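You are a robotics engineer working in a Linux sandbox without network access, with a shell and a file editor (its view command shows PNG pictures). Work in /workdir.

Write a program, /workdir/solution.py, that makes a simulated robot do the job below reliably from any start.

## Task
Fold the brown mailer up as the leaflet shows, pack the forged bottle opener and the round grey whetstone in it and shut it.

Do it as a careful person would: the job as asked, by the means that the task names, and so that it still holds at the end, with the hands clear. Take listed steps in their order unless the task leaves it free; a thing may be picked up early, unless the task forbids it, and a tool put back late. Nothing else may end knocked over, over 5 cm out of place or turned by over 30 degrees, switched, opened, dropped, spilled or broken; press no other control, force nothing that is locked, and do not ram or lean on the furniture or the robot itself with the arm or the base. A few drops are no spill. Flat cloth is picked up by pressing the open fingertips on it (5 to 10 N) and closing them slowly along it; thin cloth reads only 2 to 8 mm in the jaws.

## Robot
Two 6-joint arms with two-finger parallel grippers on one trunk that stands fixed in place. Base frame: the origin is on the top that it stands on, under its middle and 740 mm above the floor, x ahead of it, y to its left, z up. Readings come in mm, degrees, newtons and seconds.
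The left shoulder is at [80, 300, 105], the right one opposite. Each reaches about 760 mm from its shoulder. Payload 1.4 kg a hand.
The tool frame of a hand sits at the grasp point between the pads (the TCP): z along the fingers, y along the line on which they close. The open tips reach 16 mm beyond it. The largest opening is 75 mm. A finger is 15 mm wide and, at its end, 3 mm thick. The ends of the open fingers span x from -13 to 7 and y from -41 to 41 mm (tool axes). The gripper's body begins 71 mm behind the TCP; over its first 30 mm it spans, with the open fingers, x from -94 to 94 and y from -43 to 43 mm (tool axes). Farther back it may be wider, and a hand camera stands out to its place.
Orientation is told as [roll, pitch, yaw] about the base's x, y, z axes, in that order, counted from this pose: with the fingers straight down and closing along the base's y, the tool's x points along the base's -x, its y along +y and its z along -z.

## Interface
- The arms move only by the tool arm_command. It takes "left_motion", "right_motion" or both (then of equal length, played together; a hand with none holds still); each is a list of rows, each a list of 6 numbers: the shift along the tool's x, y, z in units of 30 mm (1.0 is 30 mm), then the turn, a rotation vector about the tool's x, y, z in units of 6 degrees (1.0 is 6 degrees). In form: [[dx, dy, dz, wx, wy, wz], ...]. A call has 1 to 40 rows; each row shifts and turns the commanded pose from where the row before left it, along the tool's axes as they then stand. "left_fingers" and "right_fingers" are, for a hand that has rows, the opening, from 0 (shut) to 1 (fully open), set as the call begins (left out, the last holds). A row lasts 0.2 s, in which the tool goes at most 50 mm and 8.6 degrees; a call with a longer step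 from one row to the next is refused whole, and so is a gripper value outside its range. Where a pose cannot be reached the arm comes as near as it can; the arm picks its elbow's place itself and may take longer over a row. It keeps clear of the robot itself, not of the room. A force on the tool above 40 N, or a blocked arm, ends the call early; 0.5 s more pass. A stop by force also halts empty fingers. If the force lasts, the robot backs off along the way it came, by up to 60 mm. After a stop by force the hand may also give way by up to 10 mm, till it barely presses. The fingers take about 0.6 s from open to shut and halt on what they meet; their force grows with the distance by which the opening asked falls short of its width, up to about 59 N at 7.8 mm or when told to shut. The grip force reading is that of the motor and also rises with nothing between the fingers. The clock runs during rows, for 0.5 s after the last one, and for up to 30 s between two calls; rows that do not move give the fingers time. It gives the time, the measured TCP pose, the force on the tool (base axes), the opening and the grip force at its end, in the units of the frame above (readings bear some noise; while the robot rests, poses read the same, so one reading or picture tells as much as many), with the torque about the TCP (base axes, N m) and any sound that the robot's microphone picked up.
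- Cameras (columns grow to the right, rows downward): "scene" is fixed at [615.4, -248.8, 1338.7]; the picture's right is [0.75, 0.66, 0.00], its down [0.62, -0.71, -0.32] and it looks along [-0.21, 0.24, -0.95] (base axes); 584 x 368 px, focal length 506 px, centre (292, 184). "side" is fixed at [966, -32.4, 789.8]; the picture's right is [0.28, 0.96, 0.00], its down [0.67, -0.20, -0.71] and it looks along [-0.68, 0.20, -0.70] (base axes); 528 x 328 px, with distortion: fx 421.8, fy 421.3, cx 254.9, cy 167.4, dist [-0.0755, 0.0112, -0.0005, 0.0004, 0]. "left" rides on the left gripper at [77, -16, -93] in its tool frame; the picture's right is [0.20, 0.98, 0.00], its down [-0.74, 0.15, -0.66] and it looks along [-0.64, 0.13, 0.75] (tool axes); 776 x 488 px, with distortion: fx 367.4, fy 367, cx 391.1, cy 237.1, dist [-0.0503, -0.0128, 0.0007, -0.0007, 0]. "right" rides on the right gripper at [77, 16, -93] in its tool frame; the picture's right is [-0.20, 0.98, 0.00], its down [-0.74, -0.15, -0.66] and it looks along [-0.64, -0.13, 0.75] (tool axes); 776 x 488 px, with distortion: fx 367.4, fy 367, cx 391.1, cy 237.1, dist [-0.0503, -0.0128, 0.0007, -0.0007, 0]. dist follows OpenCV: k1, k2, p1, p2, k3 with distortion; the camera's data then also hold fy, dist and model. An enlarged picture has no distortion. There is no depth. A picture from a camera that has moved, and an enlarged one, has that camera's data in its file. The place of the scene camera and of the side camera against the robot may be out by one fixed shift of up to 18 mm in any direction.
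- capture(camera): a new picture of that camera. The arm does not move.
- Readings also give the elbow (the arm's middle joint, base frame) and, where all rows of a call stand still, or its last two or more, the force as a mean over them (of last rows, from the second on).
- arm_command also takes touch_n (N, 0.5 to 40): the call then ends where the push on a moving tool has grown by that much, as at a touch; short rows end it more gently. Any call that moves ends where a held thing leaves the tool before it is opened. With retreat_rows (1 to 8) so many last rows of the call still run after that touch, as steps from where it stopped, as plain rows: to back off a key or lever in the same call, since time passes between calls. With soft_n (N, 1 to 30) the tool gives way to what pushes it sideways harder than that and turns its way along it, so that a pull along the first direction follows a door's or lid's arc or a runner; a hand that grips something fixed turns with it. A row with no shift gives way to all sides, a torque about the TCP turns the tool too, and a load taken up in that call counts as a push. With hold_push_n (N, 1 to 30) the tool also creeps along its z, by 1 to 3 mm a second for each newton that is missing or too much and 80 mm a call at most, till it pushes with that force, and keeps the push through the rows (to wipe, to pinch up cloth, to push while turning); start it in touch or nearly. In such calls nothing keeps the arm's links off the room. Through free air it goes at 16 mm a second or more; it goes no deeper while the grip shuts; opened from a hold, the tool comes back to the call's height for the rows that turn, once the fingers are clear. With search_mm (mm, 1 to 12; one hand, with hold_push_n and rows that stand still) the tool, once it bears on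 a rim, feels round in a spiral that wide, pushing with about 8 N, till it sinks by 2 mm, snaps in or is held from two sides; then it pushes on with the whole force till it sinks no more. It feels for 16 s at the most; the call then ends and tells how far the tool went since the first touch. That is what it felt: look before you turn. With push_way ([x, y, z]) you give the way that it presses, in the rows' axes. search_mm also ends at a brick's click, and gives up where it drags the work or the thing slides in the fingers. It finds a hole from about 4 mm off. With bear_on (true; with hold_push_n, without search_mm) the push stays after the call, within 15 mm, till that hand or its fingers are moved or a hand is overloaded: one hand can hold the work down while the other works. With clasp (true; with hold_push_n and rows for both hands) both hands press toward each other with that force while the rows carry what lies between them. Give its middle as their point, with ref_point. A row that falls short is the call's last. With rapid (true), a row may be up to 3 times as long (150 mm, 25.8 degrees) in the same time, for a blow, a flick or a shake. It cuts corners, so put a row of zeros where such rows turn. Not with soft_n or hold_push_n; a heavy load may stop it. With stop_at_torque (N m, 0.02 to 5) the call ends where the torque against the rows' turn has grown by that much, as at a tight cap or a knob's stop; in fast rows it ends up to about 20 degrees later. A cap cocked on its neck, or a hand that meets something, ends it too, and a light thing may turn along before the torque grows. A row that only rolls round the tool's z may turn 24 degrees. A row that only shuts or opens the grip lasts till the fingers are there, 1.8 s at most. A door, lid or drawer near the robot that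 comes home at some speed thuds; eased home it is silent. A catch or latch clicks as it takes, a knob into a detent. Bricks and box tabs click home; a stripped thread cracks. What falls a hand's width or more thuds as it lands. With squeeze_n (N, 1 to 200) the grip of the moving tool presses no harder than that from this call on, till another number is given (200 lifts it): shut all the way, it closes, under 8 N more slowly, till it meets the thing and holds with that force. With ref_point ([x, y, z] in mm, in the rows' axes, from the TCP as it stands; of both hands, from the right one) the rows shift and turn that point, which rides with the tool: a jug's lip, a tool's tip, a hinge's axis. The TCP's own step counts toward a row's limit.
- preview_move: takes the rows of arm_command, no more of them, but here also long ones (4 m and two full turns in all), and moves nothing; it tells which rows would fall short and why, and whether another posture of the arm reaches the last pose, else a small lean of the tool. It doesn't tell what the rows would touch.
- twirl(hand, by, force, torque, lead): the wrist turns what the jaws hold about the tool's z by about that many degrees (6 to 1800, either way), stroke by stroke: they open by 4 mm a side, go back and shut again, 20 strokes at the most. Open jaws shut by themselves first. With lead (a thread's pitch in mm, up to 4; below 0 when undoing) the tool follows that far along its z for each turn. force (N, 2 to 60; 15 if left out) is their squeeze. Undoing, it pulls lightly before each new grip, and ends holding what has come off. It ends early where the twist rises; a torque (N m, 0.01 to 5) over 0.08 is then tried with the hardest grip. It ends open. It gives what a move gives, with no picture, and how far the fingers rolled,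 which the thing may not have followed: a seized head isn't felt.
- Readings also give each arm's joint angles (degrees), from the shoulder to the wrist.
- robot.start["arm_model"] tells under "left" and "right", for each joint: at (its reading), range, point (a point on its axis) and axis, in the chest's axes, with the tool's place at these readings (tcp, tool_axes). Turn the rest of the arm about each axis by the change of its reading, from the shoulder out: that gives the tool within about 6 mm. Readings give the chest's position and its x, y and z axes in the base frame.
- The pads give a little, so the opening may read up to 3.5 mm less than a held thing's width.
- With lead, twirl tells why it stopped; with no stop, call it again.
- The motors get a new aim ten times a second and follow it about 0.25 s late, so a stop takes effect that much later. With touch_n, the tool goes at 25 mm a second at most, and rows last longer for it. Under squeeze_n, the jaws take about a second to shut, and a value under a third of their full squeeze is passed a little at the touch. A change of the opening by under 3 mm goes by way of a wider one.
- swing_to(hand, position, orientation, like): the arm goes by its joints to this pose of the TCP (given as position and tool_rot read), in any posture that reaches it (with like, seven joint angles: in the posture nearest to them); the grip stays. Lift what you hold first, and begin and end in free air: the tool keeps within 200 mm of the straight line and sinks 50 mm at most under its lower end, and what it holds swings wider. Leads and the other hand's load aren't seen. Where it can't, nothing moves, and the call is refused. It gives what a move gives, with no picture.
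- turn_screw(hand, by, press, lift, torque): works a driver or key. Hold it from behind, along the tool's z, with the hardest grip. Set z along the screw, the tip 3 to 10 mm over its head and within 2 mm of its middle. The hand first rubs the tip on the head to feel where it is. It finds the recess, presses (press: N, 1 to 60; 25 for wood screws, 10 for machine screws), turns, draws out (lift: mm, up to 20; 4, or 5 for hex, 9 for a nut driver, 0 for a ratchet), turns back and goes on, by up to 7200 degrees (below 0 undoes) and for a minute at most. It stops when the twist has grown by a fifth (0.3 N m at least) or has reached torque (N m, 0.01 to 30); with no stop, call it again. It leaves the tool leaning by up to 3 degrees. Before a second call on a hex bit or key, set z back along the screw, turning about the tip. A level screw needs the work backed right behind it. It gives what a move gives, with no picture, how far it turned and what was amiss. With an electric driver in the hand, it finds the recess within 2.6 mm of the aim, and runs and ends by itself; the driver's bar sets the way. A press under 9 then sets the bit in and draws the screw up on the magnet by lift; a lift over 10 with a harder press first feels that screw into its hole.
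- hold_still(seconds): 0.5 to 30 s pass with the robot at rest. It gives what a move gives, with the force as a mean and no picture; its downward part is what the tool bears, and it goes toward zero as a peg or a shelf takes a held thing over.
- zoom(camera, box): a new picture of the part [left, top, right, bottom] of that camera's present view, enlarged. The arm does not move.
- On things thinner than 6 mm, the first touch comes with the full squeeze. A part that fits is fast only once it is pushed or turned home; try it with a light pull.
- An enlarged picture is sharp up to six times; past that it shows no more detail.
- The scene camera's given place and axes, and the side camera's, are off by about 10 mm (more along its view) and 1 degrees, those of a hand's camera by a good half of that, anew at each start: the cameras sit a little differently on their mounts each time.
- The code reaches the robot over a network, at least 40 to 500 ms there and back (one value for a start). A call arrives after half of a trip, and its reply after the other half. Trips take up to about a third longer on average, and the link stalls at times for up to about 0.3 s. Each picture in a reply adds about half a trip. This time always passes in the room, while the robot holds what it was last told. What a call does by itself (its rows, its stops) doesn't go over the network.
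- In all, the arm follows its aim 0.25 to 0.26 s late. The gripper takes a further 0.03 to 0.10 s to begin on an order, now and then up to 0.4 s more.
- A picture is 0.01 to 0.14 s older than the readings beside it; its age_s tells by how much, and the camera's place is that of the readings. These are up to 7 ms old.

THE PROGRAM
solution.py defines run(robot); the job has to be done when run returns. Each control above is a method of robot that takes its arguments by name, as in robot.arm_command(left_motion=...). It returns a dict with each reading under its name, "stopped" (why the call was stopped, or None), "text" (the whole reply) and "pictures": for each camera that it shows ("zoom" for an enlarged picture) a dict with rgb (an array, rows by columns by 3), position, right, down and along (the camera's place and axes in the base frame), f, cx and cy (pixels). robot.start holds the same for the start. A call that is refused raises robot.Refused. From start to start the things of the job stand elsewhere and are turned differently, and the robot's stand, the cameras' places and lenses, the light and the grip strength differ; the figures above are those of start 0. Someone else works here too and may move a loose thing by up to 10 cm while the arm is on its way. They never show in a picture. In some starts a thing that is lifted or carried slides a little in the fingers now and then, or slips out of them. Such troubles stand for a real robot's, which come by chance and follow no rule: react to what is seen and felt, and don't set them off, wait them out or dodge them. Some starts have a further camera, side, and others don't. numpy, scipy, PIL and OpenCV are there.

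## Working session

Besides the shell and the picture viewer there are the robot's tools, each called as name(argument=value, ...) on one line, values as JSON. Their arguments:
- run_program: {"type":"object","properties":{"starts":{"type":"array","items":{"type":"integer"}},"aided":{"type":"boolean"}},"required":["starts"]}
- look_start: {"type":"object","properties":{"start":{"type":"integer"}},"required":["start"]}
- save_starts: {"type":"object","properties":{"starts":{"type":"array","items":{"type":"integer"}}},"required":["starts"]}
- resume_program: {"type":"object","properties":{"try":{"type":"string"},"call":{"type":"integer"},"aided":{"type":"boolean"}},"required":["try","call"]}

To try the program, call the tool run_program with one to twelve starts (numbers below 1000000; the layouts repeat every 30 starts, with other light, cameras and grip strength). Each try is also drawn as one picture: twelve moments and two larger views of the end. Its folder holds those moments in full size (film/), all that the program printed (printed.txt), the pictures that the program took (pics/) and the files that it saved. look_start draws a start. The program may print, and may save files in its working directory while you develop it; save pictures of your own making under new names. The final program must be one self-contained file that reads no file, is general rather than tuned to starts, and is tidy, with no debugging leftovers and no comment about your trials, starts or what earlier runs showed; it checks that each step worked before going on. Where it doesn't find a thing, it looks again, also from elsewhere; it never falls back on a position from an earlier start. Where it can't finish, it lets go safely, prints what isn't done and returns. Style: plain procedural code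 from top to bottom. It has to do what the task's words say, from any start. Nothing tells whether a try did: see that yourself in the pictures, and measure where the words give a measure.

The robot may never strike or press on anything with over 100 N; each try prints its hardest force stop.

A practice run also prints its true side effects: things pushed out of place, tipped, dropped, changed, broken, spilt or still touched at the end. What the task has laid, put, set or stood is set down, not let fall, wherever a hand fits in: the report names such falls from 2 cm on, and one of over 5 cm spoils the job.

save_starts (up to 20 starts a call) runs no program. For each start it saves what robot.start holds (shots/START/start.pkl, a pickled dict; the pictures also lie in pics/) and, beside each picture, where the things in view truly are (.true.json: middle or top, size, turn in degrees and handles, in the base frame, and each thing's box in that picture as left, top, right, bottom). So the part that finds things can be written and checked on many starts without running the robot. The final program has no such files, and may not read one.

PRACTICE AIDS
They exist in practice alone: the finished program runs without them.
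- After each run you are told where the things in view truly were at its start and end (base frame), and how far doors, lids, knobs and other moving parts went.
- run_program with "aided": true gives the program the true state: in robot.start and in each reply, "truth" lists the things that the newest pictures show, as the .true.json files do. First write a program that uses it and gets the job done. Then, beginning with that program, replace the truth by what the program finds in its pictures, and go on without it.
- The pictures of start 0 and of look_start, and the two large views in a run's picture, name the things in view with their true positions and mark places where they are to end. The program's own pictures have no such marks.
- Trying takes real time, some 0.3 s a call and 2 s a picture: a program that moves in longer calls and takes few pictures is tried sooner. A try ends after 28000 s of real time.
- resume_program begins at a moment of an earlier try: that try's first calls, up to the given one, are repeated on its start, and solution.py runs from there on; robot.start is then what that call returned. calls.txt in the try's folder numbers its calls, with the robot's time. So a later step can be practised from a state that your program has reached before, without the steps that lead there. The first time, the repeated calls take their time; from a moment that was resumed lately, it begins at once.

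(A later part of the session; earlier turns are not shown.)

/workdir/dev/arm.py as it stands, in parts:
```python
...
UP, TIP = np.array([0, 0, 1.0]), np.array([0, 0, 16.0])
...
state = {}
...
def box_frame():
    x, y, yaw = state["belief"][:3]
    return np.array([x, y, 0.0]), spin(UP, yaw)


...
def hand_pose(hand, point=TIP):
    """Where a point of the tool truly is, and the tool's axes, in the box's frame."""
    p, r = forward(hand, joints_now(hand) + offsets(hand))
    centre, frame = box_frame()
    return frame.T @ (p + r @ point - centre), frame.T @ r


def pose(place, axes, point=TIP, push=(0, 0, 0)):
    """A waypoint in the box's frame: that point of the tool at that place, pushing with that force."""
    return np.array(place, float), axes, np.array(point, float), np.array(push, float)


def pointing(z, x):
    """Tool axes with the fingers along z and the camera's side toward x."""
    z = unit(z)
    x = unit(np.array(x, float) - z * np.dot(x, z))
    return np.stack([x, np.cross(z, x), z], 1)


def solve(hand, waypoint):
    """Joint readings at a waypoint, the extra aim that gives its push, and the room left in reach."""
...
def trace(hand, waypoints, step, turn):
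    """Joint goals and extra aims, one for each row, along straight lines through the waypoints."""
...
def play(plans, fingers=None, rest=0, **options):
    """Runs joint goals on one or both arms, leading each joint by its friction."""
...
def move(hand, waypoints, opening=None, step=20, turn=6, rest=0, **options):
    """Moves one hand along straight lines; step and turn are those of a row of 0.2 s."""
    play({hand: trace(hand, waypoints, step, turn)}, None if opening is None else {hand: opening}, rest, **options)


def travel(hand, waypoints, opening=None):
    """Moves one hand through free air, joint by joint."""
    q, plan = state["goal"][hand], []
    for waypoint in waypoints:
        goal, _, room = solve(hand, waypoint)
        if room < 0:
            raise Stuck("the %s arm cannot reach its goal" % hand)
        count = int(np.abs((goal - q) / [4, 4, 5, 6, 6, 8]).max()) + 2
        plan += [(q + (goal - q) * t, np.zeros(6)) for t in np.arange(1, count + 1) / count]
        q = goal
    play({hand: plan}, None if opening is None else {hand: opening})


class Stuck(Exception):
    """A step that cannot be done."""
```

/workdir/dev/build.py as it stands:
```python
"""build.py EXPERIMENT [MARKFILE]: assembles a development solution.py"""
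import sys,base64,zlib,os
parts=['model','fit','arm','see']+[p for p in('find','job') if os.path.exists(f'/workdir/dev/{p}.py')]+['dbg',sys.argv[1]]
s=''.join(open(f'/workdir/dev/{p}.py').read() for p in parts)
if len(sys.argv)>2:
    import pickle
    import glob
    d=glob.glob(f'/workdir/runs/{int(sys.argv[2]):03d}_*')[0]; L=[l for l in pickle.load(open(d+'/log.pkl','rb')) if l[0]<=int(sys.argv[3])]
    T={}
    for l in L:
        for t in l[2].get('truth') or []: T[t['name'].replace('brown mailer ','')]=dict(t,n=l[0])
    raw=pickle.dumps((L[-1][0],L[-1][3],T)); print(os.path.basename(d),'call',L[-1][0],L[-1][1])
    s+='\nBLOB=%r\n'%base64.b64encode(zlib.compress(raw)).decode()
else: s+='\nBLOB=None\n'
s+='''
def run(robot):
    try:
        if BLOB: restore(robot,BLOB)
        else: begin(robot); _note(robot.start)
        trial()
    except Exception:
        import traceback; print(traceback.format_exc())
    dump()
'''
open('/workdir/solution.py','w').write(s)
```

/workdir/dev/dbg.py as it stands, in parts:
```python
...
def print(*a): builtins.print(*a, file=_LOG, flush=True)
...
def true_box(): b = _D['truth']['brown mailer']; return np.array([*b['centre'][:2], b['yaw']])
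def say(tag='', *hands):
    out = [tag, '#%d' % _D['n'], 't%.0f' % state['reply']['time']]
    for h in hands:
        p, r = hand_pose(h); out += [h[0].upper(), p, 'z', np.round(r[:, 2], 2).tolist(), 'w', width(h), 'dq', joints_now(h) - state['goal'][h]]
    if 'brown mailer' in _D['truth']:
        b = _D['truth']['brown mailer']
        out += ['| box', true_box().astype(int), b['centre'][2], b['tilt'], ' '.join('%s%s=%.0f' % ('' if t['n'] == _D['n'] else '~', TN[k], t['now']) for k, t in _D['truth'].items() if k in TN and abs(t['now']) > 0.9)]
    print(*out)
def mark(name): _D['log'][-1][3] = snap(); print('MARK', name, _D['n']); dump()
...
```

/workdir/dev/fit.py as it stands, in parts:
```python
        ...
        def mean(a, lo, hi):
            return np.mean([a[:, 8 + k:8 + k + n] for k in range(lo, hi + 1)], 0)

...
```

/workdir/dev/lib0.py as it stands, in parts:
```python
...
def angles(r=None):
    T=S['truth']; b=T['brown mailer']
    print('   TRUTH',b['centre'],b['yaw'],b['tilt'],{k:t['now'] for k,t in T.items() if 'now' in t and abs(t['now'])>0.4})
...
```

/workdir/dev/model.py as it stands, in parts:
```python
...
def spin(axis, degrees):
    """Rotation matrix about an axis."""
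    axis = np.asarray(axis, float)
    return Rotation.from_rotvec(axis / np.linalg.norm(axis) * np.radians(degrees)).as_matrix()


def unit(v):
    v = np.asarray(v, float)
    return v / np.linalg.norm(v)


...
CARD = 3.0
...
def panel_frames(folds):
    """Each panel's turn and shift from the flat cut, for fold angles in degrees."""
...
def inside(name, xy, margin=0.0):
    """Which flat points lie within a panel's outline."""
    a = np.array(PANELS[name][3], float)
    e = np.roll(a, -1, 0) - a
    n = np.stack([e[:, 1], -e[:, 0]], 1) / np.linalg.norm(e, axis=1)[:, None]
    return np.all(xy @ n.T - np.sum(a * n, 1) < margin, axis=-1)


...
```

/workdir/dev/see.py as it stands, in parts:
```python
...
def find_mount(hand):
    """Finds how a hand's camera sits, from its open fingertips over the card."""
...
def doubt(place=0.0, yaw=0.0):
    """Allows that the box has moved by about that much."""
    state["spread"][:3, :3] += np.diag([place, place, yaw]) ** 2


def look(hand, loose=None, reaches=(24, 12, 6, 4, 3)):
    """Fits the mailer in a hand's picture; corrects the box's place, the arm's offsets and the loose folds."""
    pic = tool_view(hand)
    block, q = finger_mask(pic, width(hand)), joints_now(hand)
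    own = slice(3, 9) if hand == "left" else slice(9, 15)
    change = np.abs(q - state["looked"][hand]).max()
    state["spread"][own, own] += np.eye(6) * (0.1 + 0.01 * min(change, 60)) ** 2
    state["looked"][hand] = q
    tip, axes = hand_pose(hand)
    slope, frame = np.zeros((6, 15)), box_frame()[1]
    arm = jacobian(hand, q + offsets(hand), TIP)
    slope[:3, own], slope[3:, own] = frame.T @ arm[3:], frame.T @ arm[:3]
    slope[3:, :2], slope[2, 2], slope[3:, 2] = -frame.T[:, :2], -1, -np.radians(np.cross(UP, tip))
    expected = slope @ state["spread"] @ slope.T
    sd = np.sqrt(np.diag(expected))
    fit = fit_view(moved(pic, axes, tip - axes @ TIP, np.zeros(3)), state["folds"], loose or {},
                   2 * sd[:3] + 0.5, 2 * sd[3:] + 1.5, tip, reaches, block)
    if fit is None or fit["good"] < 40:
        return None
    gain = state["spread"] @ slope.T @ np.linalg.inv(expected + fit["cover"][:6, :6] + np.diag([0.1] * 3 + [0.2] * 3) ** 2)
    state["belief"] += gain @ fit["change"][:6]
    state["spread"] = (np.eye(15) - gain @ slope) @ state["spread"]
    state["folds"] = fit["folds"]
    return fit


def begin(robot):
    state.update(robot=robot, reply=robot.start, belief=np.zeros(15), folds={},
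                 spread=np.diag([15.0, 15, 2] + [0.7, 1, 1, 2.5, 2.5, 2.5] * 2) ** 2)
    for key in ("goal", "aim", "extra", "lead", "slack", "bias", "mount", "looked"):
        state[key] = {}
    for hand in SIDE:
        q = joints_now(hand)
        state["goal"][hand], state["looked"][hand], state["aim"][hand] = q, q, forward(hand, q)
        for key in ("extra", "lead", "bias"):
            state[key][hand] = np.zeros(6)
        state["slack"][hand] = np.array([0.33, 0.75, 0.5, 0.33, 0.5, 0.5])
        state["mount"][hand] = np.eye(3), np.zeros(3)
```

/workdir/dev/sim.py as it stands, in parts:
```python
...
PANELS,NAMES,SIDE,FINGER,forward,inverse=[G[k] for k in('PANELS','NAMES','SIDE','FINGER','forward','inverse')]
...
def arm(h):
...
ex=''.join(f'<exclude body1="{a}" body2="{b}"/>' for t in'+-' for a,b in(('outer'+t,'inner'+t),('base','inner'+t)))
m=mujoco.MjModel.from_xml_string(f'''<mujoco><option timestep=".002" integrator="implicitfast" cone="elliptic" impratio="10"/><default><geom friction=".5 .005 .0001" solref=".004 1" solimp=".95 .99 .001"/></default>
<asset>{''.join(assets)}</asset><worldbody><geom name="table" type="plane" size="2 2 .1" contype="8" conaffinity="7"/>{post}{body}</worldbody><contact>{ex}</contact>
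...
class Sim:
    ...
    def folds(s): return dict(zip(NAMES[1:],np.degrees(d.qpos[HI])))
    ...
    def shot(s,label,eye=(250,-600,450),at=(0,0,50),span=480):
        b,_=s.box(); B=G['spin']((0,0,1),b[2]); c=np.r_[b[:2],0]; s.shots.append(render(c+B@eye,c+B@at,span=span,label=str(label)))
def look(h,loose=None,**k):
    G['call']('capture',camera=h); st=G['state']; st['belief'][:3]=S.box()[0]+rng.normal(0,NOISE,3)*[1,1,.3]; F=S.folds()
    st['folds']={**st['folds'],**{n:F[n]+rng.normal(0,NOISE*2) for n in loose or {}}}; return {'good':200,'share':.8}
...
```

```bash
cd /workdir; cat > dev/job.py <<'E'


# Where the mailer is folded (x, y, yaw), and where its middle is kept while it is turned there.
BENCH, TURNING_SPOT, MIDDLE = np.array([230.0, 15, -90]), np.array([215.0, 15]), np.array([0, 40.0, 0])
HAND = {1: "right", -1: "left"}
TAG = {1: "+", -1: "-"}
X, Y = np.array([1.0, 0, 0]), np.array([0, 1.0, 0])


def to_box(point):
    centre, frame = box_frame()
    return frame.T @ (np.array(point, float) - centre)


def wrapped(degrees):
    return (degrees + 180) % 360 - 180


def leaning(toward, tilt, camera):
    """Tool axes with the hand leaning that way from upright, and its camera on the given side."""
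    return spin(np.cross(UP, toward), tilt) @ pointing(-UP, camera)


def facing(hand, place, tilt=0):
    """Tool axes at a place for a hand that looks away from its own shoulder."""
    back = unit((to_box([60, 300 * SIDE[hand], 0]) - place) * [1, 1, 0])
    return leaning(back, tilt, back)


def both(waypoints, step=20, turn=6, **options):
    """Moves several hands at once along straight lines."""
    play({hand: trace(hand, way, step, turn) for hand, way in waypoints.items()}, **options)


def grip(hand, opening, squeeze=200, rest=2):
    play({hand: []}, {hand: opening}, rest, squeeze_n=squeeze)


def lift(*hands, by=40):
    """Takes the strain out of the arms where they stand, then lifts the hands."""
    ways = {}
    for hand in hands:
        place, axes = hand_pose(hand)
        ways[hand] = [pose(place, axes, push=(0, 0, -4))] if state["extra"][hand].any() else []
        ways[hand] += [pose(place + 4 * UP, axes), pose(place + by * UP, axes)]
    both(ways, step=12)


def bear_down(spots, force):
    """Sets fingertips on the card: {hand: (place, axes)}."""
    both({hand: [pose(place + 12 * UP, axes)] for hand, (place, axes) in spots.items()})
    both({hand: [pose(place - UP, axes), pose(place - UP, axes, push=-force * UP)] for hand, (place, axes) in spots.items()}, step=5)


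def rise():
    """Takes both hands straight up, above all that stands on the table, and ahead of their shoulders."""
    ways = {}
    for hand in SIDE:
        place, axes = hand_pose(hand)
        back = facing(hand, place)[:, 0]
        ways[hand] = [pose([*place[:2], z], spin(np.cross(UP, back), tilt) @ axes) for z, tilt in ((150, 3), (320, 42))]
    both(ways, step=30)
    swing({hand: [[0, -5, 62, 70, 90, 0]] for hand in SIDE})


def stand_by(hand):
    """The waypoint at which an idle hand waits."""
    place = to_box([235, 215 * SIDE[hand], 150])
    return pose(place, facing(hand, place, 10))


def on_card(point, margin=14):
    ring = point[:2] + margin * np.array([(np.cos(a), np.sin(a)) for a in np.arange(12) * np.pi / 6] + [(0, 0)])
    return np.any([inside(name, ring, 0.1) for name in NAMES], 0).all()


def slide(grips, goal):
    """Slides the flat mailer to (x, y, yaw) under one fingertip or two: {hand: point of the card}."""
    force, start = 8.0, state["belief"][:3].copy()
    bear_down({hand: (p, facing(hand, p)) for hand, p in grips.items()}, force)
    before = np.array([hand_pose(hand)[0] for hand in grips])
    middle, angle = np.mean(list(grips.values()), 0), wrapped(goal[2] - start[2])
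    shift = to_box([*goal[:2], 0] + spin(UP, goal[2]) @ middle) - middle
    count = int(max(np.linalg.norm(shift) / 14, abs(angle) / 4)) + 2
    ways = {}
    for hand, p in grips.items():
        path = [middle + t * shift + spin(UP, t * angle) @ (p - middle) - UP for t in np.linspace(0, 1, count + 1)]
        ways[hand] = [pose(b, facing(hand, b), push=force * (0.27 * unit(b - a + 1e-6) - UP)) for a, b in zip(path, path[1:])]
    both(ways, step=50, turn=30)
    after = np.array([hand_pose(hand)[0] for hand in grips])
    lift(*grips)
    (ax, ay, _), (bx, by, _) = before[0] - before[-1], after[0] - after[-1]
    angle = np.degrees(np.arctan2(ax * by - ay * bx, ax * bx + ay * by))
    centre, frame = box_frame()
    state["belief"][:2] = (centre + frame @ (after.mean(0) - spin(UP, angle) @ before.mean(0)))[:2]
    state["belief"][2] = wrapped(start[2] + angle)
    doubt(6, 3)


def hover(grips):
    """Brings hands over points of the flat card, looks, and shuts the fingers."""
    known = {hand: hand in state["calibrated"] for hand in grips}
    travel({hand: [pose(p + 45 * UP, facing(hand, p))] for hand, p in grips.items()}, {hand: 0 if known[hand] else 75 for hand in grips})
    for hand in grips:
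        if not known[hand] and find_mount(hand):
            state["calibrated"].add(hand)
        look(hand, reaches=WIDE)
    if not all(known.values()):
        play({hand: [] for hand in grips}, {hand: 0 for hand in grips}, 2)


WIDE = (40, 24, 12, 6, 4, 3)


def spot_for(yaw):
    """The mailer's place when its middle is on the turning spot."""
    return np.r_[TURNING_SPOT - (spin(UP, yaw) @ MIDDLE)[:2], yaw]


def place_mailer():
    """Slides the flat mailer in front of the robot and turns its lid away from it."""
    for _ in range(9):
        miss = BENCH - state["belief"][:3]
        miss[2] = wrapped(miss[2])
        goal = spot_for(state["belief"][2])
        if np.linalg.norm(miss[:2]) < 12 and abs(miss[2]) < 3:
            return
        if np.linalg.norm(goal[:2] - state["belief"][:2]) > 90:
            options = [(hand, np.array([x, y, CARD])) for hand in SIDE for x in (-70, 0, 70) for y in (-30, 0, 30)]
            hand, point = min(options, key=lambda o: abs(np.linalg.norm(to_box([60, 300 * SIDE[o[0]], 0]) - o[1]) - 340) + np.linalg.norm(o[1]) / 2)
            grips = {hand: point}
            travel({other: [stand_by(other)] for other in SIDE if other != hand})
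        elif abs(miss[2]) > 20:
            stroke = miss[2] / np.ceil((abs(miss[2]) - 5) / 64)
            across = spin(UP, 90 - stroke / 2 - state["belief"][2]) @ X * 125
            middles = sorted((np.array([x, y, CARD]) for x in range(-40, 41, 5) for y in range(-10, 81, 5)), key=lambda p: np.linalg.norm(p - MIDDLE))
            middle = next(p for p in middles if on_card(p + across) and on_card(p - across))
            grips, goal = {"left": middle + across, "right": middle - across}, spot_for(state["belief"][2] + stroke)
        else:
            grips, goal = {HAND[s]: np.array([128.0 * s, 0, CARD]) for s in HAND}, BENCH
        hover(grips)
        slide(grips, goal)
        look(next(iter(grips)), reaches=WIDE)
        say("slid")
    raise Stuck("the mailer would not slide into place")
E
python3 - <<'E'
import re
s=open('/workdir/dev/arm.py').read()
a=s.index('def travel('); b=s.index('class Stuck')
s=s[:a]+'''def swing(goals, fingers=None):
    """Moves hands through free air to lists of joint angles."""
    plans = {}
    for hand, stations in goals.items():
        q, plans[hand] = state["goal"][hand], []
        for goal in np.array(stations, float):
            count = int(np.abs((goal - q) / [5, 5, 6, 7, 7, 8]).max()) + 2
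            plans[hand] += [(q + (goal - q) * t, np.zeros(6)) for t in np.arange(1, count + 1) / count]
            q = goal
    play(plans, fingers)


def travel(waypoints, fingers=None):
    """Moves hands through free air, joint by joint."""
    goals = {hand: [solve(hand, waypoint) for waypoint in way] for hand, way in waypoints.items()}
    for hand, way in goals.items():
        if min(room for _, _, room in way) < 0:
            raise Stuck("the %s arm cannot reach its goal" % hand)
    swing({hand: [q for q, _, _ in way] for hand, way in goals.items()}, fingers)


'''+s[b:]
open('/workdir/dev/arm.py','w').write(s)
s=open('/workdir/dev/see.py').read()
s=s.replace('belief=np.zeros(15), folds={},','belief=np.zeros(15), folds={}, calibrated=set(),').replace('fit["good"] < 40:','fit["good"] < 40 or fit["share"] < 0.35:')
open('/workdir/dev/see.py','w').write(s)
s=open('/workdir/dev/sim.py').read()
s=s.replace('<geom friction=".5 .005 .0001"','<geom friction=".27 .005 .0001"')
open('/workdir/dev/sim.py','w').write(s)
E
cat > dev/e11.py <<'E'
def trial():
    state['belief'][:3]=true_box(); state['spread'][:3,:3]=np.diag([3,3,1])**2
    rise(); shot('risen'); say('risen','left','right')
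    place_mailer(); mark('placed'); shot('placed')
E
python3 dev/build.py e11; python3 dev/sim.py 375 115 79;  python3 dev/sim.py 171 -89 83; for s in 0 4 6 8 10 16 18 21 25 27; do echo $s; python3 dev/dry.py $s | tail -3; done
```

```text
risen #2 t4 L [187.8   3.3 362.7] z [0.15, -0.78, -0.6] w 75.0 dq [ 0.   0.  -0.1  0.   0.  -0. ] R [-401.2 -111.2  362.7] z [0.15, -0.78, -0.6] w 75.0 dq [ 0.   0.  -0.1  0.   0.  -0. ] | box [375 114  78] 1 0 
slid #11 t20 | box [257   8  75] 1 0 
   SIM HIT {'left wrist motor/right wrist motor': np.float64(62.4)}
   SIM HIT {'left wrist motor/right wrist motor': np.float64(62.4)}
slid #20 t35 | box [255 -10  50] 1 0 
   SIM HIT {'left wrist motor/right wrist motor': np.float64(53.1)}
   SIM HIT {'left wrist motor/right wrist motor': np.float64(53.1)}
slid #28 t47 | box [247 -21  30] 1 0 
   SIM HIT {'left wrist motor/right wrist motor': np.float64(67.4)}
   SIM HIT {'left wrist motor/right wrist motor': np.float64(67.4)}
slid #36 t61 | box [231 -27   4] 1 0 
   SIM HIT {'left wrist motor/right wrist motor': np.float64(53.8)}
   SIM HIT {'left wrist motor/right wrist motor': np.float64(53.8)}
slid #44 t72 | box [218 -26 -15] 1 0 
   SIM HIT {'left wrist motor/right wrist motor': np.float64(42.9)}
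   SIM HIT {'left wrist motor/right wrist motor': np.float64(42.9)}
slid #52 t84 | box [208 -21 -31] 1 0 
   SIM HIT {'left wrist motor/right wrist motor': np.float64(68.0)}
   SIM HIT {'left wrist motor/right wrist motor': np.float64(67.6)}
slid #60 t97 | box [196  -9 -58] 1 0 
slid #68 t107 | box [177  13 -88] 1 0 
   SIM HIT {'left wrist motor/right wrist motor': np.float64(19.4)}
   SIM HIT {'left wrist motor/right wrist motor': np.float64(11.2)}
   SIM HIT {'left wrist motor/right wrist motor': np.float64(9.2)}
   SIM HIT {'left wrist motor/right wrist motor': np.float64(10.4)}
slid #76 t116 | box [226  14 -87] 1 0 
Traceback (most recent call last):
  File "solution", line 791, in run
  File "solution", line 783, in trial
  File "solution", line 728, in place_mailer
Stuck: the mailer would not slide into place

 sim 117 s, real 13 s
risen #2 t4 L [ 414.9 -187.4  362.7] z [0.1, -0.79, -0.6] w 75.0 dq [ 0.   0.  -0.1  0.   0.  -0. ] R [-180.6 -260.5  362.7] z [0.1, -0.79, -0.6] w 75.0 dq [ 0.   0.  -0.1  0.   0.  -0. ] | box [171 -89  82] 1 0 
   SIM HIT {'left wrist motor/right finger1 root': np.float64(9.7)}
   SIM HIT {'left wrist motor/right finger1 root': np.float64(10.0)}
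   SIM HIT {'left wrist motor/right finger1 root': np.float64(13.6)}
   SIM HIT {'left wrist motor/right finger1 root': np.float64(16.9)}
   SIM HIT {'left wrist motor/right finger1 root': np.float64(55.9)}
slid #11 t20 | box [220 -24  93] 1 0 
   SIM HIT {'left wrist motor/right wrist motor': np.float64(65.2)}
   SIM HIT {'left wrist motor/right wrist motor': np.float64(65.2)}
slid #20 t36 | box [235  22 122] 1 0 
   SIM HIT {'left wrist motor/right wrist motor': np.float64(53.1)}
   SIM HIT {'left wrist motor/right wrist motor': np.float64(53.1)}
slid #28 t49 | box [238  45 146] 1 0 
   SIM HIT {'left wrist motor/right wrist motor': np.float64(69.7)}
   SIM HIT {'left wrist motor/right wrist motor': np.float64(69.6)}
slid #36 t62 | box [225  55 175] 1 0 
   SIM HIT {'left wrist motor/right wrist motor': np.float64(53.1)}
   SIM HIT {'left wrist motor/right wrist motor': np.float64(52.9)}
slid #44 t74 | box [ 212   55 -160] 1 0 
   SIM HIT {'left wrist motor/right wrist motor': np.float64(39.3)}
   SIM HIT {'left wrist motor/right wrist motor': np.float64(39.3)}
slid #52 t85 | box [ 201   49 -142] 1 0 
   SIM HIT {'left wrist motor/right wrist motor': np.float64(61.1)}
   SIM HIT {'left wrist motor/right wrist motor': np.float64(61.1)}
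slid #60 t97 | box [ 189   36 -115] 1 0 
   SIM HIT {'left wrist motor/right wrist motor': np.float64(28.8)}
   SIM HIT {'left wrist motor/right wrist motor': np.float64(28.8)}
slid #68 t108 | box [ 184   25 -101] 1 0 
slid #76 t117 | box [229  15 -90] 1 0 
Traceback (most recent call last):
  File "solution", line 791, in run
  File "solution", line 783, in trial
  File "solution", line 728, in place_mailer
Stuck: the mailer would not slide into place

 sim 117 s, real 13 s
0
Stuck: the right arm cannot reach its way

 0 s 0 pictures
4
Stuck: the right arm cannot reach its way

 0 s 0 pictures
6
dry ok 35.7 s 5 pictures
8
Stuck: the right arm cannot reach its way

 0 s 0 pictures
10
Stuck: the right arm cannot reach its way

 0 s 0 pictures
16
Stuck: the right arm cannot reach its way

 0 s 0 pictures
18
dry ok 55.699999999999996 s 11 pictures
21
Stuck: the right arm cannot reach its way

 0 s 0 pictures
25
dry ok 71.0 s 14 pictures
27
Stuck: the right arm cannot reach its way

 0 s 0 pictures
```

```bash
cd /workdir; python3 - <<'E'
s=open('/workdir/dev/job.py').read()
s=s.replace("def facing(hand, place, tilt=0):","def facing(hand, place, tilt=18):").replace("back = facing(hand, place)[:, 0]","back = facing(hand, place, 0)[:, 0]").replace("((150, 3), (320, 42))","((140, 8), (220, 24), (320, 44))")
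s=s.replace("swing({hand: [[0, -5, 62, 70, 90, 0]] for hand in SIDE})","swing({hand: [ALOFT] for hand in SIDE})")
s=s.replace("travel({other: [stand_by(other)] for other in SIDE if other != hand})","swing({other: [ALOFT] for other in SIDE if other != hand})")
a=s.index("def stand_by"); b=s.index("def on_card"); s=s[:a]+s[b:]
s=s.replace('HAND = {1:','ALOFT = [0, -5, 62, 70, 90, 0]\nHAND = {1:').replace("for _ in range(9):","for _ in range(12):")
open('/workdir/dev/job.py','w').write(s)
E
python3 dev/build.py e11; python3 dev/sim.py 375 115 79;  python3 dev/sim.py 171 -89 83; for s in 0 4 6 8 10 16 18 21 25 27; do echo $s; python3 dev/dry.py $s | tail -3; done
```

```text
risen #2 t4 L [187.7   3.7 362.9] z [0.15, -0.78, -0.6] w 75.0 dq [ 0.  -0.1  0.   0.   0.  -0. ] R [-401.2 -110.7  362.9] z [0.15, -0.78, -0.6] w 75.0 dq [ 0.  -0.1  0.   0.   0.  -0. ] | box [375 114  78] 1 0 
slid #11 t19 | box [259   8  76] 1 0 
slid #20 t33 | box [231 -25  26] 1 0 
slid #28 t45 | box [195 -22 -25] 1 0 
slid #36 t57 | box [174   8 -85] 1 0 
slid #44 t67 | box [222  13 -89] 1 0 
MARK placed 44
 sim 67 s, real 8 s
risen #2 t4 L [ 414.9 -187.   362.9] z [0.1, -0.79, -0.6] w 75.0 dq [ 0.  -0.1  0.   0.   0.  -0. ] R [-180.6 -260.1  362.9] z [0.1, -0.79, -0.6] w 75.0 dq [ 0.  -0.1  0.   0.   0.  -0. ] | box [171 -89  82] 1 0 
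slid #11 t19 | box [254   1  84] 1 0 
slid #20 t33 | box [234 -23  29] 1 0 
slid #28 t45 | box [197 -25 -21] 1 0 
slid #36 t58 | box [173   9 -86] 1 0 
slid #44 t68 | box [222  14 -89] 1 0 
MARK placed 44
 sim 68 s, real 9 s
0
dry ok 51.9 s 11 pictures
4
dry ok 64.2 s 14 pictures
6
dry ok 35.5 s 5 pictures
8
dry ok 57.3 s 11 pictures
10
dry ok 65.0 s 14 pictures
16
dry ok 65.79999999999998 s 14 pictures
18
dry ok 54.29999999999999 s 11 pictures
21
dry ok 64.39999999999999 s 14 pictures
25
dry ok 69.0 s 14 pictures
27
dry ok 64.0 s 14 pictures
```

```bash
cd /workdir; cat >> dev/job.py <<'E'


def fold(name):
    return state["folds"].get(name, 0.0)


def on_panel(name, folds, x, y, off=0.0):
    """The point that lies that far off a panel's outer face, and the panel's axes, at these folds."""
    turns, shifts = panel_frames({**state["folds"], **folds})
    i = NAMES.index(name)
    return turns[i] @ [x, y, -off] + shifts[i], turns[i]


def prise(hand, names, crease, out, length, camera, tilt, inset, wanted):
    """Lifts a flap off the table: one finger pins the card behind the crease, the other grips the edge by friction."""
    flat, axis, heel = leaning(camera, tilt, camera), np.cross(out, UP), crease - inset * out + (CARD - 1) * UP
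    side = -np.sign(flat[:, 1] @ out)

    def rolled(roll, opening, up=0, force=15):
        return pose(heel + up * UP, spin(axis, roll) @ flat, TIP + side * opening / 2 * Y, -force * UP)

    def edge(angle):
        run, rise = inset + length * np.cos(np.radians(angle)), length * np.sin(np.radians(angle))
        return np.hypot(run, rise), np.degrees(np.arctan2(rise, run))

    loose = {name: 8 for name in names}
    travel({hand: [rolled(-3, 75, 60, 0), rolled(-3, 75, 25, 0)]}, {hand: 75})
    look(hand, loose)
    move(hand, [rolled(-3, 75, 8, 0), rolled(-3, 75, 0, 0), rolled(-3, 75)], step=6)
    for _ in range(6):
        angle = max(sum(map(fold, names)), 0)
        if angle >= wanted:
            break
        peak = min(16 + 7 * angle, 68)
        (span, slope), (end_span, end_slope) = edge(angle), edge(peak)
        first, last = span * np.cos(np.radians(slope + 3)), end_span * np.cos(np.radians(slope + 3))
        move(hand, [rolled(-3, first)], last - 6, rest=6, squeeze_n=12)
        say("  pinched %.1f" % first, hand)
        move(hand, [rolled(end_slope - slope - 3, last)], turn=4, rest=14)
        say("  rolled %.1f %.0f" % (last, peak), hand); shot(names[0])
        move(hand, [rolled(end_slope - slope - 3, 75)], 75, rest=2, squeeze_n=200)
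        move(hand, [rolled(-3, 75)], turn=5)
        doubt(1, 0.5)
        state["folds"].update({name: max(fold(name), 0.4 * peak / len(names)) for name in names})
        look(hand, loose)
    lift(hand, by=70)
    say("prised", hand)
    return sum(map(fold, names)) >= wanted
E
cat > dev/e12.py <<'E'
def trial():
    state['belief'][:3]=true_box(); state['spread'][:3,:3]=np.diag([3,3,1])**2
    for s in (1,-1):
        h=HAND[s]; t=TAG[s]
        prise(h,['top'+t,'inner'+t],X*157.4*s,X*s,63.1,-Y,18,5,22)
        swing({h:[ALOFT]})
    prise('right',['front'],np.array([40,-52.5,0]),-Y,58.6,X,10,10,28)
    prise('right',['back'],np.array([103,52.5,0]),Y,56,X,0,14,34)
E
python3 dev/build.py e12; python3 dev/sim.py 230 15 -90 | cut -c1-260
cat > dev/clear.py <<'E'
"""clearance between the hand and the panels"""
exec(''.join(open(f'/workdir/dev/{p}.py').read() for p in('model','fit','arm','see','job')))
np.set_printoptions(precision=1,suppress=True,linewidth=220)
state['folds']={}; state['belief']=np.r_[BENCH,np.zeros(12)]
def _box(x0,x1,y0,y1,z0,z1,d=5):
    g=np.stack(np.meshgrid(*[np.linspace(a,b,max(int((b-a)/d)+1,2)) for a,b in((x0,x1),(y0,y1),(z0,z1))]),-1).reshape(-1,3)
    return g[np.any(np.isclose(g,[x0,y0,z0])|np.isclose(g,[x1,y1,z1]),1)]
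_C={}
def hand_points(hand,w):
    if (hand,w) in _C: return _C[hand,w]
    F=np.array(FINGER+[(-71,-85,10,0,26)],float); P={}; s=SIDE[hand]
    for sd in(-1,1):
        pts=[]
        for z in np.r_[np.arange(16,-20,-2.),np.arange(-20,-72,-4.)]:
            x0,x1,y0,y1=[np.interp(-z,-F[:,0],F[:,k]) for k in(1,2,3,4)]; q=_box(x0,x1,y0,y1,z,z,2.5 if z>-20 else 4); q=np.unique(q,axis=0)
            q=q[np.isclose(q[:,0],x0)|np.isclose(q[:,0],x1)|np.isclose(q[:,1],y0)|np.isclose(q[:,1],y1)]; q[:,1]=sd*(q[:,1]+w/2); pts.append(q)
        P['f%+d'%sd]=np.vstack(pts)
    P['rail']=_box(-94,10,-43,43,-92,-71); P['motor']=_box(-72,-16,-28,28,-195,-92,7); P['cam']=np.r_[_box(70,104,-16*s-17,-16*s+17,-122,-86),_box(-20,70,-8*s-10,-8*s+10,-126,-108,7)]
    _C[hand,w]=P; return P
def pdist(name,q):
    a=np.array(PANELS[name][3],float); e=np.roll(a,-1,0)-a; d=q[:,None,:2]-a; t=np.clip(np.sum(d*e,-1)/np.sum(e*e,1),0,1)
    r=np.linalg.norm(d-t[...,None]*e,axis=-1).min(1)*~inside(name,q[:,:2]); return np.hypot(r,np.maximum(abs(q[:,2]-1.5)-1.5,0))
def clearance(hand,wp,w,folds,names=NAMES,far=12):
    place,axes,point,_=wp; T,S=panel_frames(folds); out={}
    for k,P in hand_points(hand,w).items():
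        Q=(P-point)@axes.T+place
        if Q[:,2].min()<far: out[k,'table']=Q[:,2].min()
        for n in names:
            i=NAMES.index(n); q=(Q-S[i])@T[i]; q=q[abs(q[:,2]-1.5)<far]
            if len(q):
                d=pdist(n,q).min()
                if d<far: out[k,n]=d
    return out
def show(c): return ' '.join('%s/%s=%.0f'%(*k,v) for k,v in sorted(c.items(),key=lambda t:t[1]))
E
cat > tmp/c1.py <<'E'
exec(open('/workdir/dev/clear.py').read())
import itertools
for th in (29,36):
  res=[]
  for az,tilt,roll,depth in itertools.product((0,15,30,45),(45,55,62),(0,-20,-40,20),(12,18)):
    to=spin(UP,az)@-X; R=leaning(to,tilt,spin(UP,az+roll)@-Y); F={'back':th,'front':30,'top-':14,'inner-':14}
    e,_=on_panel('back',F,-102,108.7,0); tip=e+R[:,2]*depth-R[:,0]*11
    c=clearance('left',pose(tip,R),0,F,['wing-','lid','inner-','outer-']); c2=clearance('left',pose(tip,R),0,F,['back ear-','back'])
    res.append((min(list(c.values())+[12]),az,tilt,roll,depth,round(solve('left',pose(tip,R))[2]),tip,show(c),'|',show(c2)))
  for r in sorted(res,key=lambda r:-r[0])[:10]: print(th,*r)
E
python3 tmp/c1.py
```

```text
  pinched 68.0 #4 t10 R [192.4  -0.4   3.1] z [-0.02, 0.31, -0.95] w 62.5 dq [-0.1 -0.5 -0.5  1.7  1.2 -0.5] | box [229  11 -89] 2 0 top+=2
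  rolled 67.8 16 #5 t15 R [191.   -0.4  11.5] z [0.22, 0.31, -0.93] w 61.7 dq [-0.1 -0.2 -0.2  1.3  0.9 -0.4] | box [229  12 -89] 2 0 top+=8 inner+=9
  pinched 66.7 #9 t23 R [190.7  -0.8   3. ] z [-0.03, 0.31, -0.95] w 60.6 dq [-0.1 -0.4 -0.5  1.6  0.9 -0.4] | box [229  10 -89] 2 0 top+=3 inner+=11
  rolled 63.8 68 #10 t29 R [175.2  -0.1  28.3] z [0.76, 0.31, -0.57] w 57.2 dq [-0.1  0.3  0.2  0.5  0.3 -0.3] | box [229  11 -89] 1 0 top+=34 inner+=38
prised #14 t38 R [195.9  -0.4  73.1] z [-0.02, 0.31, -0.95] w 75.0 dq [-0.1  0.   0.  -0.1  0.  -0.1] | box [229  11 -89] 1 0 top+=8 inner+=16
  pinched 68.0 #19 t52 L [-192.4   -0.2    3.1] z [0.02, 0.31, -0.95] w 62.5 dq [-0.1 -0.3 -0.6  1.7  1.4 -0.5] | box [228  15 -89] 1 0 top+=8 inner+=13 top-=2
  rolled 67.8 16 #20 t56 L [-190.9   -0.2   11.6] z [-0.22, 0.31, -0.93] w 61.7 dq [-0.1 -0.1 -0.3  1.3  1.  -0.4] | box [228  14 -89] 1 0 top+=9 inner+=13 top-=9 inner-=8
  pinched 66.8 #24 t64 L [-190.6   -0.5    3. ] z [0.03, 0.31, -0.95] w 60.7 dq [-0.2 -0.3 -0.6  1.5  1.  -0.5] | box [229  15 -89] 2 0 top+=9 inner+=12 top-=2 inner-=12
  rolled 63.9 68 #25 t71 L [-174.9    0.3   28.5] z [-0.77, 0.31, -0.56] w 57.3 dq [-0.1  0.3  0.2  0.4  0.5 -0.3] | box [228  14 -90] 1 0 top+=9 inner+=12 top-=35 inner-=38
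prised #29 t80 L [-196.    -0.1   73.1] z [0.02, 0.31, -0.95] w 75.0 dq [-0.1  0.   0.  -0.   0.  -0.1] | box [228  14 -90] 1 0 top+=9 inner+=12 top-=8 inner-=16
  pinched 68.5 #34 t94 R [ 40.6 -83.7   2.7] z [-0.17, 0.02, -0.98] w 62.4 dq [ 0.3 -0.4 -0.3  1.1 -1.6  0.3] | box [224  14 -90] 1 0 front=1 top+=9 inner+=12 top-=9 inner-=13
  rolled 68.2 16 #35 t98 R [ 40.8 -82.1  10.5] z [-0.17, -0.21, -0.96] w 62.0 dq [ 0.2 -0.1 -0.2  0.9 -1.3  0.4] | box [225  14 -90] 1 0 front=14 top+=9 inner+=12 top-=9 inner-=13
  pinched 68.1 #39 t107 R [ 41.2 -83.2   2.7] z [-0.17, 0.03, -0.98] w 59.8 dq [ 0.3 -0.5 -0.1  1.  -1.3  0.5] | box [224  14 -90] 1 0 front=5 top+=9 inner+=12 top-=9 inner-=12
  rolled 65.6 45 #40 t112 R [ 41.2 -75.7  21.2] z [-0.17, -0.55, -0.82] w 59.0 dq [ 0.1  0.2  0.1  0.8 -1.1  0.4] | box [224  14 -90] 1 0 front=6 top+=9 inner+=12 top-=9 inner-=12
  pinched 68.2 #44 t121 R [ 41.8 -83.1   2.6] z [-0.17, 0.03, -0.98] w 59.9 dq [ 0.3 -0.5 -0.1  1.  -1.2  0.6] | box [223  13 -90] 1 0 front=5 top+=9 inner+=12 top-=9 inner-=12
  rolled 65.8 44 #45 t127 R [ 41.7 -76.   20.8] z [-0.17, -0.53, -0.83] w 59.2 dq [ 0.1  0.2  0.1  0.9 -1.   0.4] | box [223  13 -90] 1 0 front=7 top+=9 inner+=11 top-=9 inner-=12
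  pinched 68.1 #49 t136 R [ 42.2 -83.5   2.6] z [-0.17, 0.03, -0.99] w 59.3 dq [ 0.4 -0.3 -0.3  1.4 -1.2  0.6] | box [222  13 -90] 1 0 front=6 top+=9 inner+=11 top-=9 inner-=11
  rolled 65.1 49 #50 t141 R [ 42.  -74.8  22.4] z [-0.17, -0.59, -0.79] w 58.5 dq [ 0.1  0.3  0.2  1.  -1.   0.4] | box [222  13 -90] 1 0 front=9 top+=9 inner+=11 top-=9 inner-=11
  pinched 67.8 #54 t150 R [ 42.6 -83.7   2.7] z [-0.16, 0.02, -0.99] w 57.9 dq [ 0.4 -0.3 -0.3  1.5 -1.3  0.6] | box [220  13 -90] 1 0 front=8 top+=9 inner+=11 top-=9 inner-=11
  rolled 63.3 61 #55 t157 R [ 42.1 -72.   25.6] z [-0.16, -0.72, -0.68] w 56.7 dq [ 0.4  0.4  0.4  1.  -0.9  0.4] | box [222  13 -91] 1 0 front=52 top+=9 inner+=11 top-=9 inner-=11
  pinched 62.2 #59 t166 R [ 42.8 -81.    2.9] z [-0.17, 0.02, -0.99] w 52.2 dq [ 0.2 -0.4 -0.3  1.6 -1.6  0.6] | box [220  13 -91] 1 0 front=28 top+=9 inner+=11 top-=9 inner-=11
  rolled 57.8 68 #60 t172 R [ 42.8 -73.5  20.5] z [-0.16, -0.6, -0.78] w 51.4 dq [ 0.3  0.3  0.3  1.2 -1.   0.3] | box [221  13 -91] 1 0 front=66 top+=9 inner+=11 top-=9 inner-=11
prised #64 t180 R [ 43.4 -89.5  72.7] z [-0.16, 0.01, -0.99] w 75.0 dq [ 0.   0.   0.  -0.  -0.1  0.1] | box [222  13 -91] 1 0 front=32 top+=9 inner+=11 top-=9 inner-=11
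  pinched 69.9 #68 t189 R [103.   79.9   1.9] z [-0.0, -0.03, -1.0] w 63.6 dq [-0.2 -0.2 -0.2 -0.7  1.1 -0.2] | box [223  12 -90] 1 0 front=29 top+=9 inner+=11 top-=9 inner-=11
  rolled 69.5 16 #69 t194 R [103.   78.4   9.4] z [0.0, 0.2, -0.98] w 63.2 dq [-0.1 -0.1 -0.  -0.8  1.2 -0.3] | box [223  12 -90] 1 0 front=29 lid=-1 top+=9 inner+=11 top-=9 inner-=11
  pinched 69.9 #73 t202 R [102.6  84.5   2.8] z [0.01, -0.0, -1.0] w 63.5 dq [-0.1 -0.2 -0.4 -1.2  2.3 -0.1] | box [221  14 -90] 1 0 front=29 top+=9 inner+=11 top-=9 inner-=11
  rolled 69.5 16 #74 t206 R [102.3  82.5   9.9] z [0.0, 0.21, -0.98] w 63.2 dq [-0.2 -0.  -0.  -1.5  1.9 -0.4] | box [220  14 -90] 1 0 front=28 top+=9 inner+=11 top-=9 inner-=11
  pinched 69.9 #78 t215 R [101.5  88.5   2.9] z [-0.0, 0.01, -1.0] w 63.4 dq [-0.3 -0.4 -0.2 -2.   2.6 -0.7] | box [218  15 -91] 1 0 front=28 top+=9 inner+=11 top-=9 inner-=11
  rolled 69.5 16 #79 t219 R [101.3  85.    9.7] z [-0.0, 0.22, -0.97] w 63.2 dq [-0.3  0.1 -0.  -2.1  2.3 -0.6] | box [218  16 -91] 1 0 front=28 top+=9 inner+=11 top-=9 inner-=11
  pinched 69.9 #83 t227 R [100.9  88.1   1.8] z [0.0, 0.02, -1.0] w 63.6 dq [ 0.2 -0.3  0.  -2.4  3.3  0.1] | box [217  16 -91] 2 0 front=28 top+=9 inner+=11 top-=9 inner-=11
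  rolled 69.5 16 #84 t232 R [101.8  80.1   7.7] z [-0.0, 0.2, -0.98] w 63.2 dq [-0.2  0.1  0.3 -1.7  1.4  0.2] | box [211  17 -92] 1 0 front=28 back=2 lid=-2 top+=9 inner+=11 back ear+=6 top-=9 inner-=11
  pinched 69.9 #88 t240 R [100.7  88.3   1.7] z [0.0, 0.03, -1.0] w 63.7 dq [ 0.2 -0.3  0.1 -2.5  3.5  0.2] | box [209  17 -92] 2 0 front=28 top+=9 inner+=11 top-=9 inner-=11
  rolled 69.5 16 #89 t244 R [101.6  80.7   7.8] z [-0.0, 0.21, -0.98] w 63.2 dq [-0.2  0.1  0.2 -1.8  1.6  0.2] | box [203  18 -92] 1 0 front=28 back=1 lid=-2 top+=9 inner+=11 back ear+=6 top-=9 inner-=11
  pinched 69.9 #93 t252 R [100.8  88.2   1.7] z [0.0, 0.03, -1.0] w 63.6 dq [ 0.2 -0.3  0.1 -2.4  3.6  0.2] | box [201  18 -92] 2 0 front=28 top+=9 inner+=11 top-=9 inner-=11
  rolled 69.5 16 #94 t257 R [101.6  80.3   7.7] z [-0.0, 0.21, -0.98] w 63.2 dq [-0.2  0.1  0.3 -1.7  1.5  0.2] | box [195  18 -92] 1 0 front=28 back=2 lid=-2 top+=9 inner+=11 back ear+=6 top-=9 inner-=11
prised #98 t264 R [101.2  93.7  71.8] z [0.01, 0.01, -1.0] w 75.0 dq [ 0.   0.   0.1 -0.2  0.1  0. ] | box [193  15 -93] 42 15 front=28 back=-6 top+=9 inner+=11 back ear+=3 outer-=1 top-=9 inner-=11
 sim 264 s, real 44 s
29 5.594675677092742 45 45 20 12 21 [-105.2  113.8   16.3] f-1/wing-=6 f+1/wing-=9 | f+1/back ear-=0 f-1/back ear-=1 f-1/back=10 f+1/back=11
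29 5.110646883554693 45 55 20 12 13 [-103.9  115.1   17.5] rail/inner-=5 f-1/wing-=6 rail/table=8 f+1/wing-=9 | f+1/back ear-=0 f-1/back ear-=1 rail/table=8 f-1/back=10 f+1/back=10
29 4.619703917250579 45 45 20 18 21 [-102.2  116.8   12. ] f-1/wing-=5 f+1/wing-=9 f+1/table=9 f-1/table=11 | f+1/back ear-=0 f-1/back ear-=1 f-1/back=9 f+1/table=9 f+1/back=10 f-1/table=11
29 4.607528195717366 30 55 20 12 23 [-100.5  115.2   17.5] f-1/wing-=5 rail/table=8 f+1/wing-=8 | f+1/back ear-=0 f-1/back ear-=2 rail/table=8 f-1/back=8 f+1/back=9
29 4.5498529194808786 30 45 20 12 30 [-102.1  114.2   16.3] f-1/wing-=5 f+1/wing-=9 | f+1/back ear-=0 f-1/back ear-=3 f-1/back=8 f+1/back=10
29 4.494364101305031 45 55 20 18 13 [-100.4  118.6   14. ] rail/table=4 f-1/wing-=5 rail/inner-=7 f+1/wing-=9 f+1/table=11 | f+1/back ear-=0 f-1/back ear-=1 rail/table=4 f-1/back=9 f+1/back=9 f+1/table=11
29 3.744100045513688 30 55 20 18 24 [-96.3 117.6  14. ] f-1/wing-=4 rail/table=4 f+1/wing-=8 f+1/table=11 | f+1/back ear-=0 f-1/back ear-=2 rail/table=4 f-1/back=7 f+1/back=9 f+1/table=11
29 3.59236819335273 45 55 0 12 16 [-102.8  117.1   20.6] f-1/wing-=4 f+1/wing-=7 | f+1/back ear-=0 f-1/back ear-=2 f-1/back=8 f+1/back=9
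29 3.523034669488676 30 45 20 18 30 [-98.4 116.4  12. ] f-1/wing-=4 f+1/wing-=8 f+1/table=9 f-1/table=11 | f+1/back ear-=0 f-1/back ear-=2 f-1/back=8 f+1/back=9 f+1/table=9 f-1/table=11
29 3.4963866290111545 45 62 0 12 11 [-102.3  117.7   21.8] f-1/wing-=3 f+1/wing-=7 rail/inner-=11 | f+1/back ear-=0 f-1/back ear-=1 f-1/back=8 f+1/back=9
36 5.926775970856315 45 55 20 12 12 [-103.9  111.6   23.4] f-1/wing-=6 rail/inner-=7 f+1/wing-=10 | f+1/back ear-=0 f-1/back ear-=1 f-1/back=10 f+1/back=10
36 5.840450973396779 45 45 20 12 21 [-105.2  110.3   22.2] f-1/wing-=6 f+1/wing-=10 | f+1/back ear-=0 f-1/back ear-=2 f-1/back=10 f+1/back=11
36 4.950515035957775 30 55 20 12 23 [-100.5  111.6   23.4] f-1/wing-=5 f+1/wing-=9 | f+1/back ear-=0 f-1/back ear-=2 f-1/back=8 f+1/back=9
36 4.945452144791471 45 55 20 18 13 [-100.4  115.1   19.9] f-1/wing-=5 rail/inner-=8 f+1/wing-=9 rail/table=10 | f+1/back ear-=0 f-1/back ear-=1 f-1/back=9 f+1/back=10 rail/table=10
36 4.794666190546408 45 45 20 18 21 [-102.2  113.3   17.9] f-1/wing-=5 f+1/wing-=10 | f+1/back ear-=0 f-1/back ear-=1 f-1/back=9 f+1/back=10
36 4.693325113038728 30 45 20 12 30 [-102.1  110.7   22.2] f-1/wing-=5 f+1/wing-=9 | f+1/back ear-=0 f-1/back ear-=3 f-1/back=9 f+1/back=10
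36 4.1555234216284145 45 55 0 12 16 [-102.8  113.6   26.4] f-1/wing-=4 f+1/wing-=8 | f+1/back ear-=0 f-1/back ear-=2 f-1/back=8 f+1/back=10
36 3.979259053337257 30 55 20 18 23 [-96.3 114.1  19.9] f-1/wing-=4 f+1/wing-=9 rail/table=10 | f+1/back ear-=0 f-1/back ear-=2 f-1/back=8 f+1/back=9 rail/table=10
36 3.971259356060494 45 62 0 12 11 [-102.3  114.1   27.7] f-1/wing-=4 f+1/wing-=8 | f+1/back ear-=0 f-1/back ear-=1 f-1/back=8 f+1/back=9
36 3.3377065593089443 30 45 20 18 30 [-98.4 112.8  17.9] f-1/wing-=3 f+1/wing-=9 | f+1/back ear-=0 f-1/back ear-=2 f-1/back=8 f+1/back=9
```

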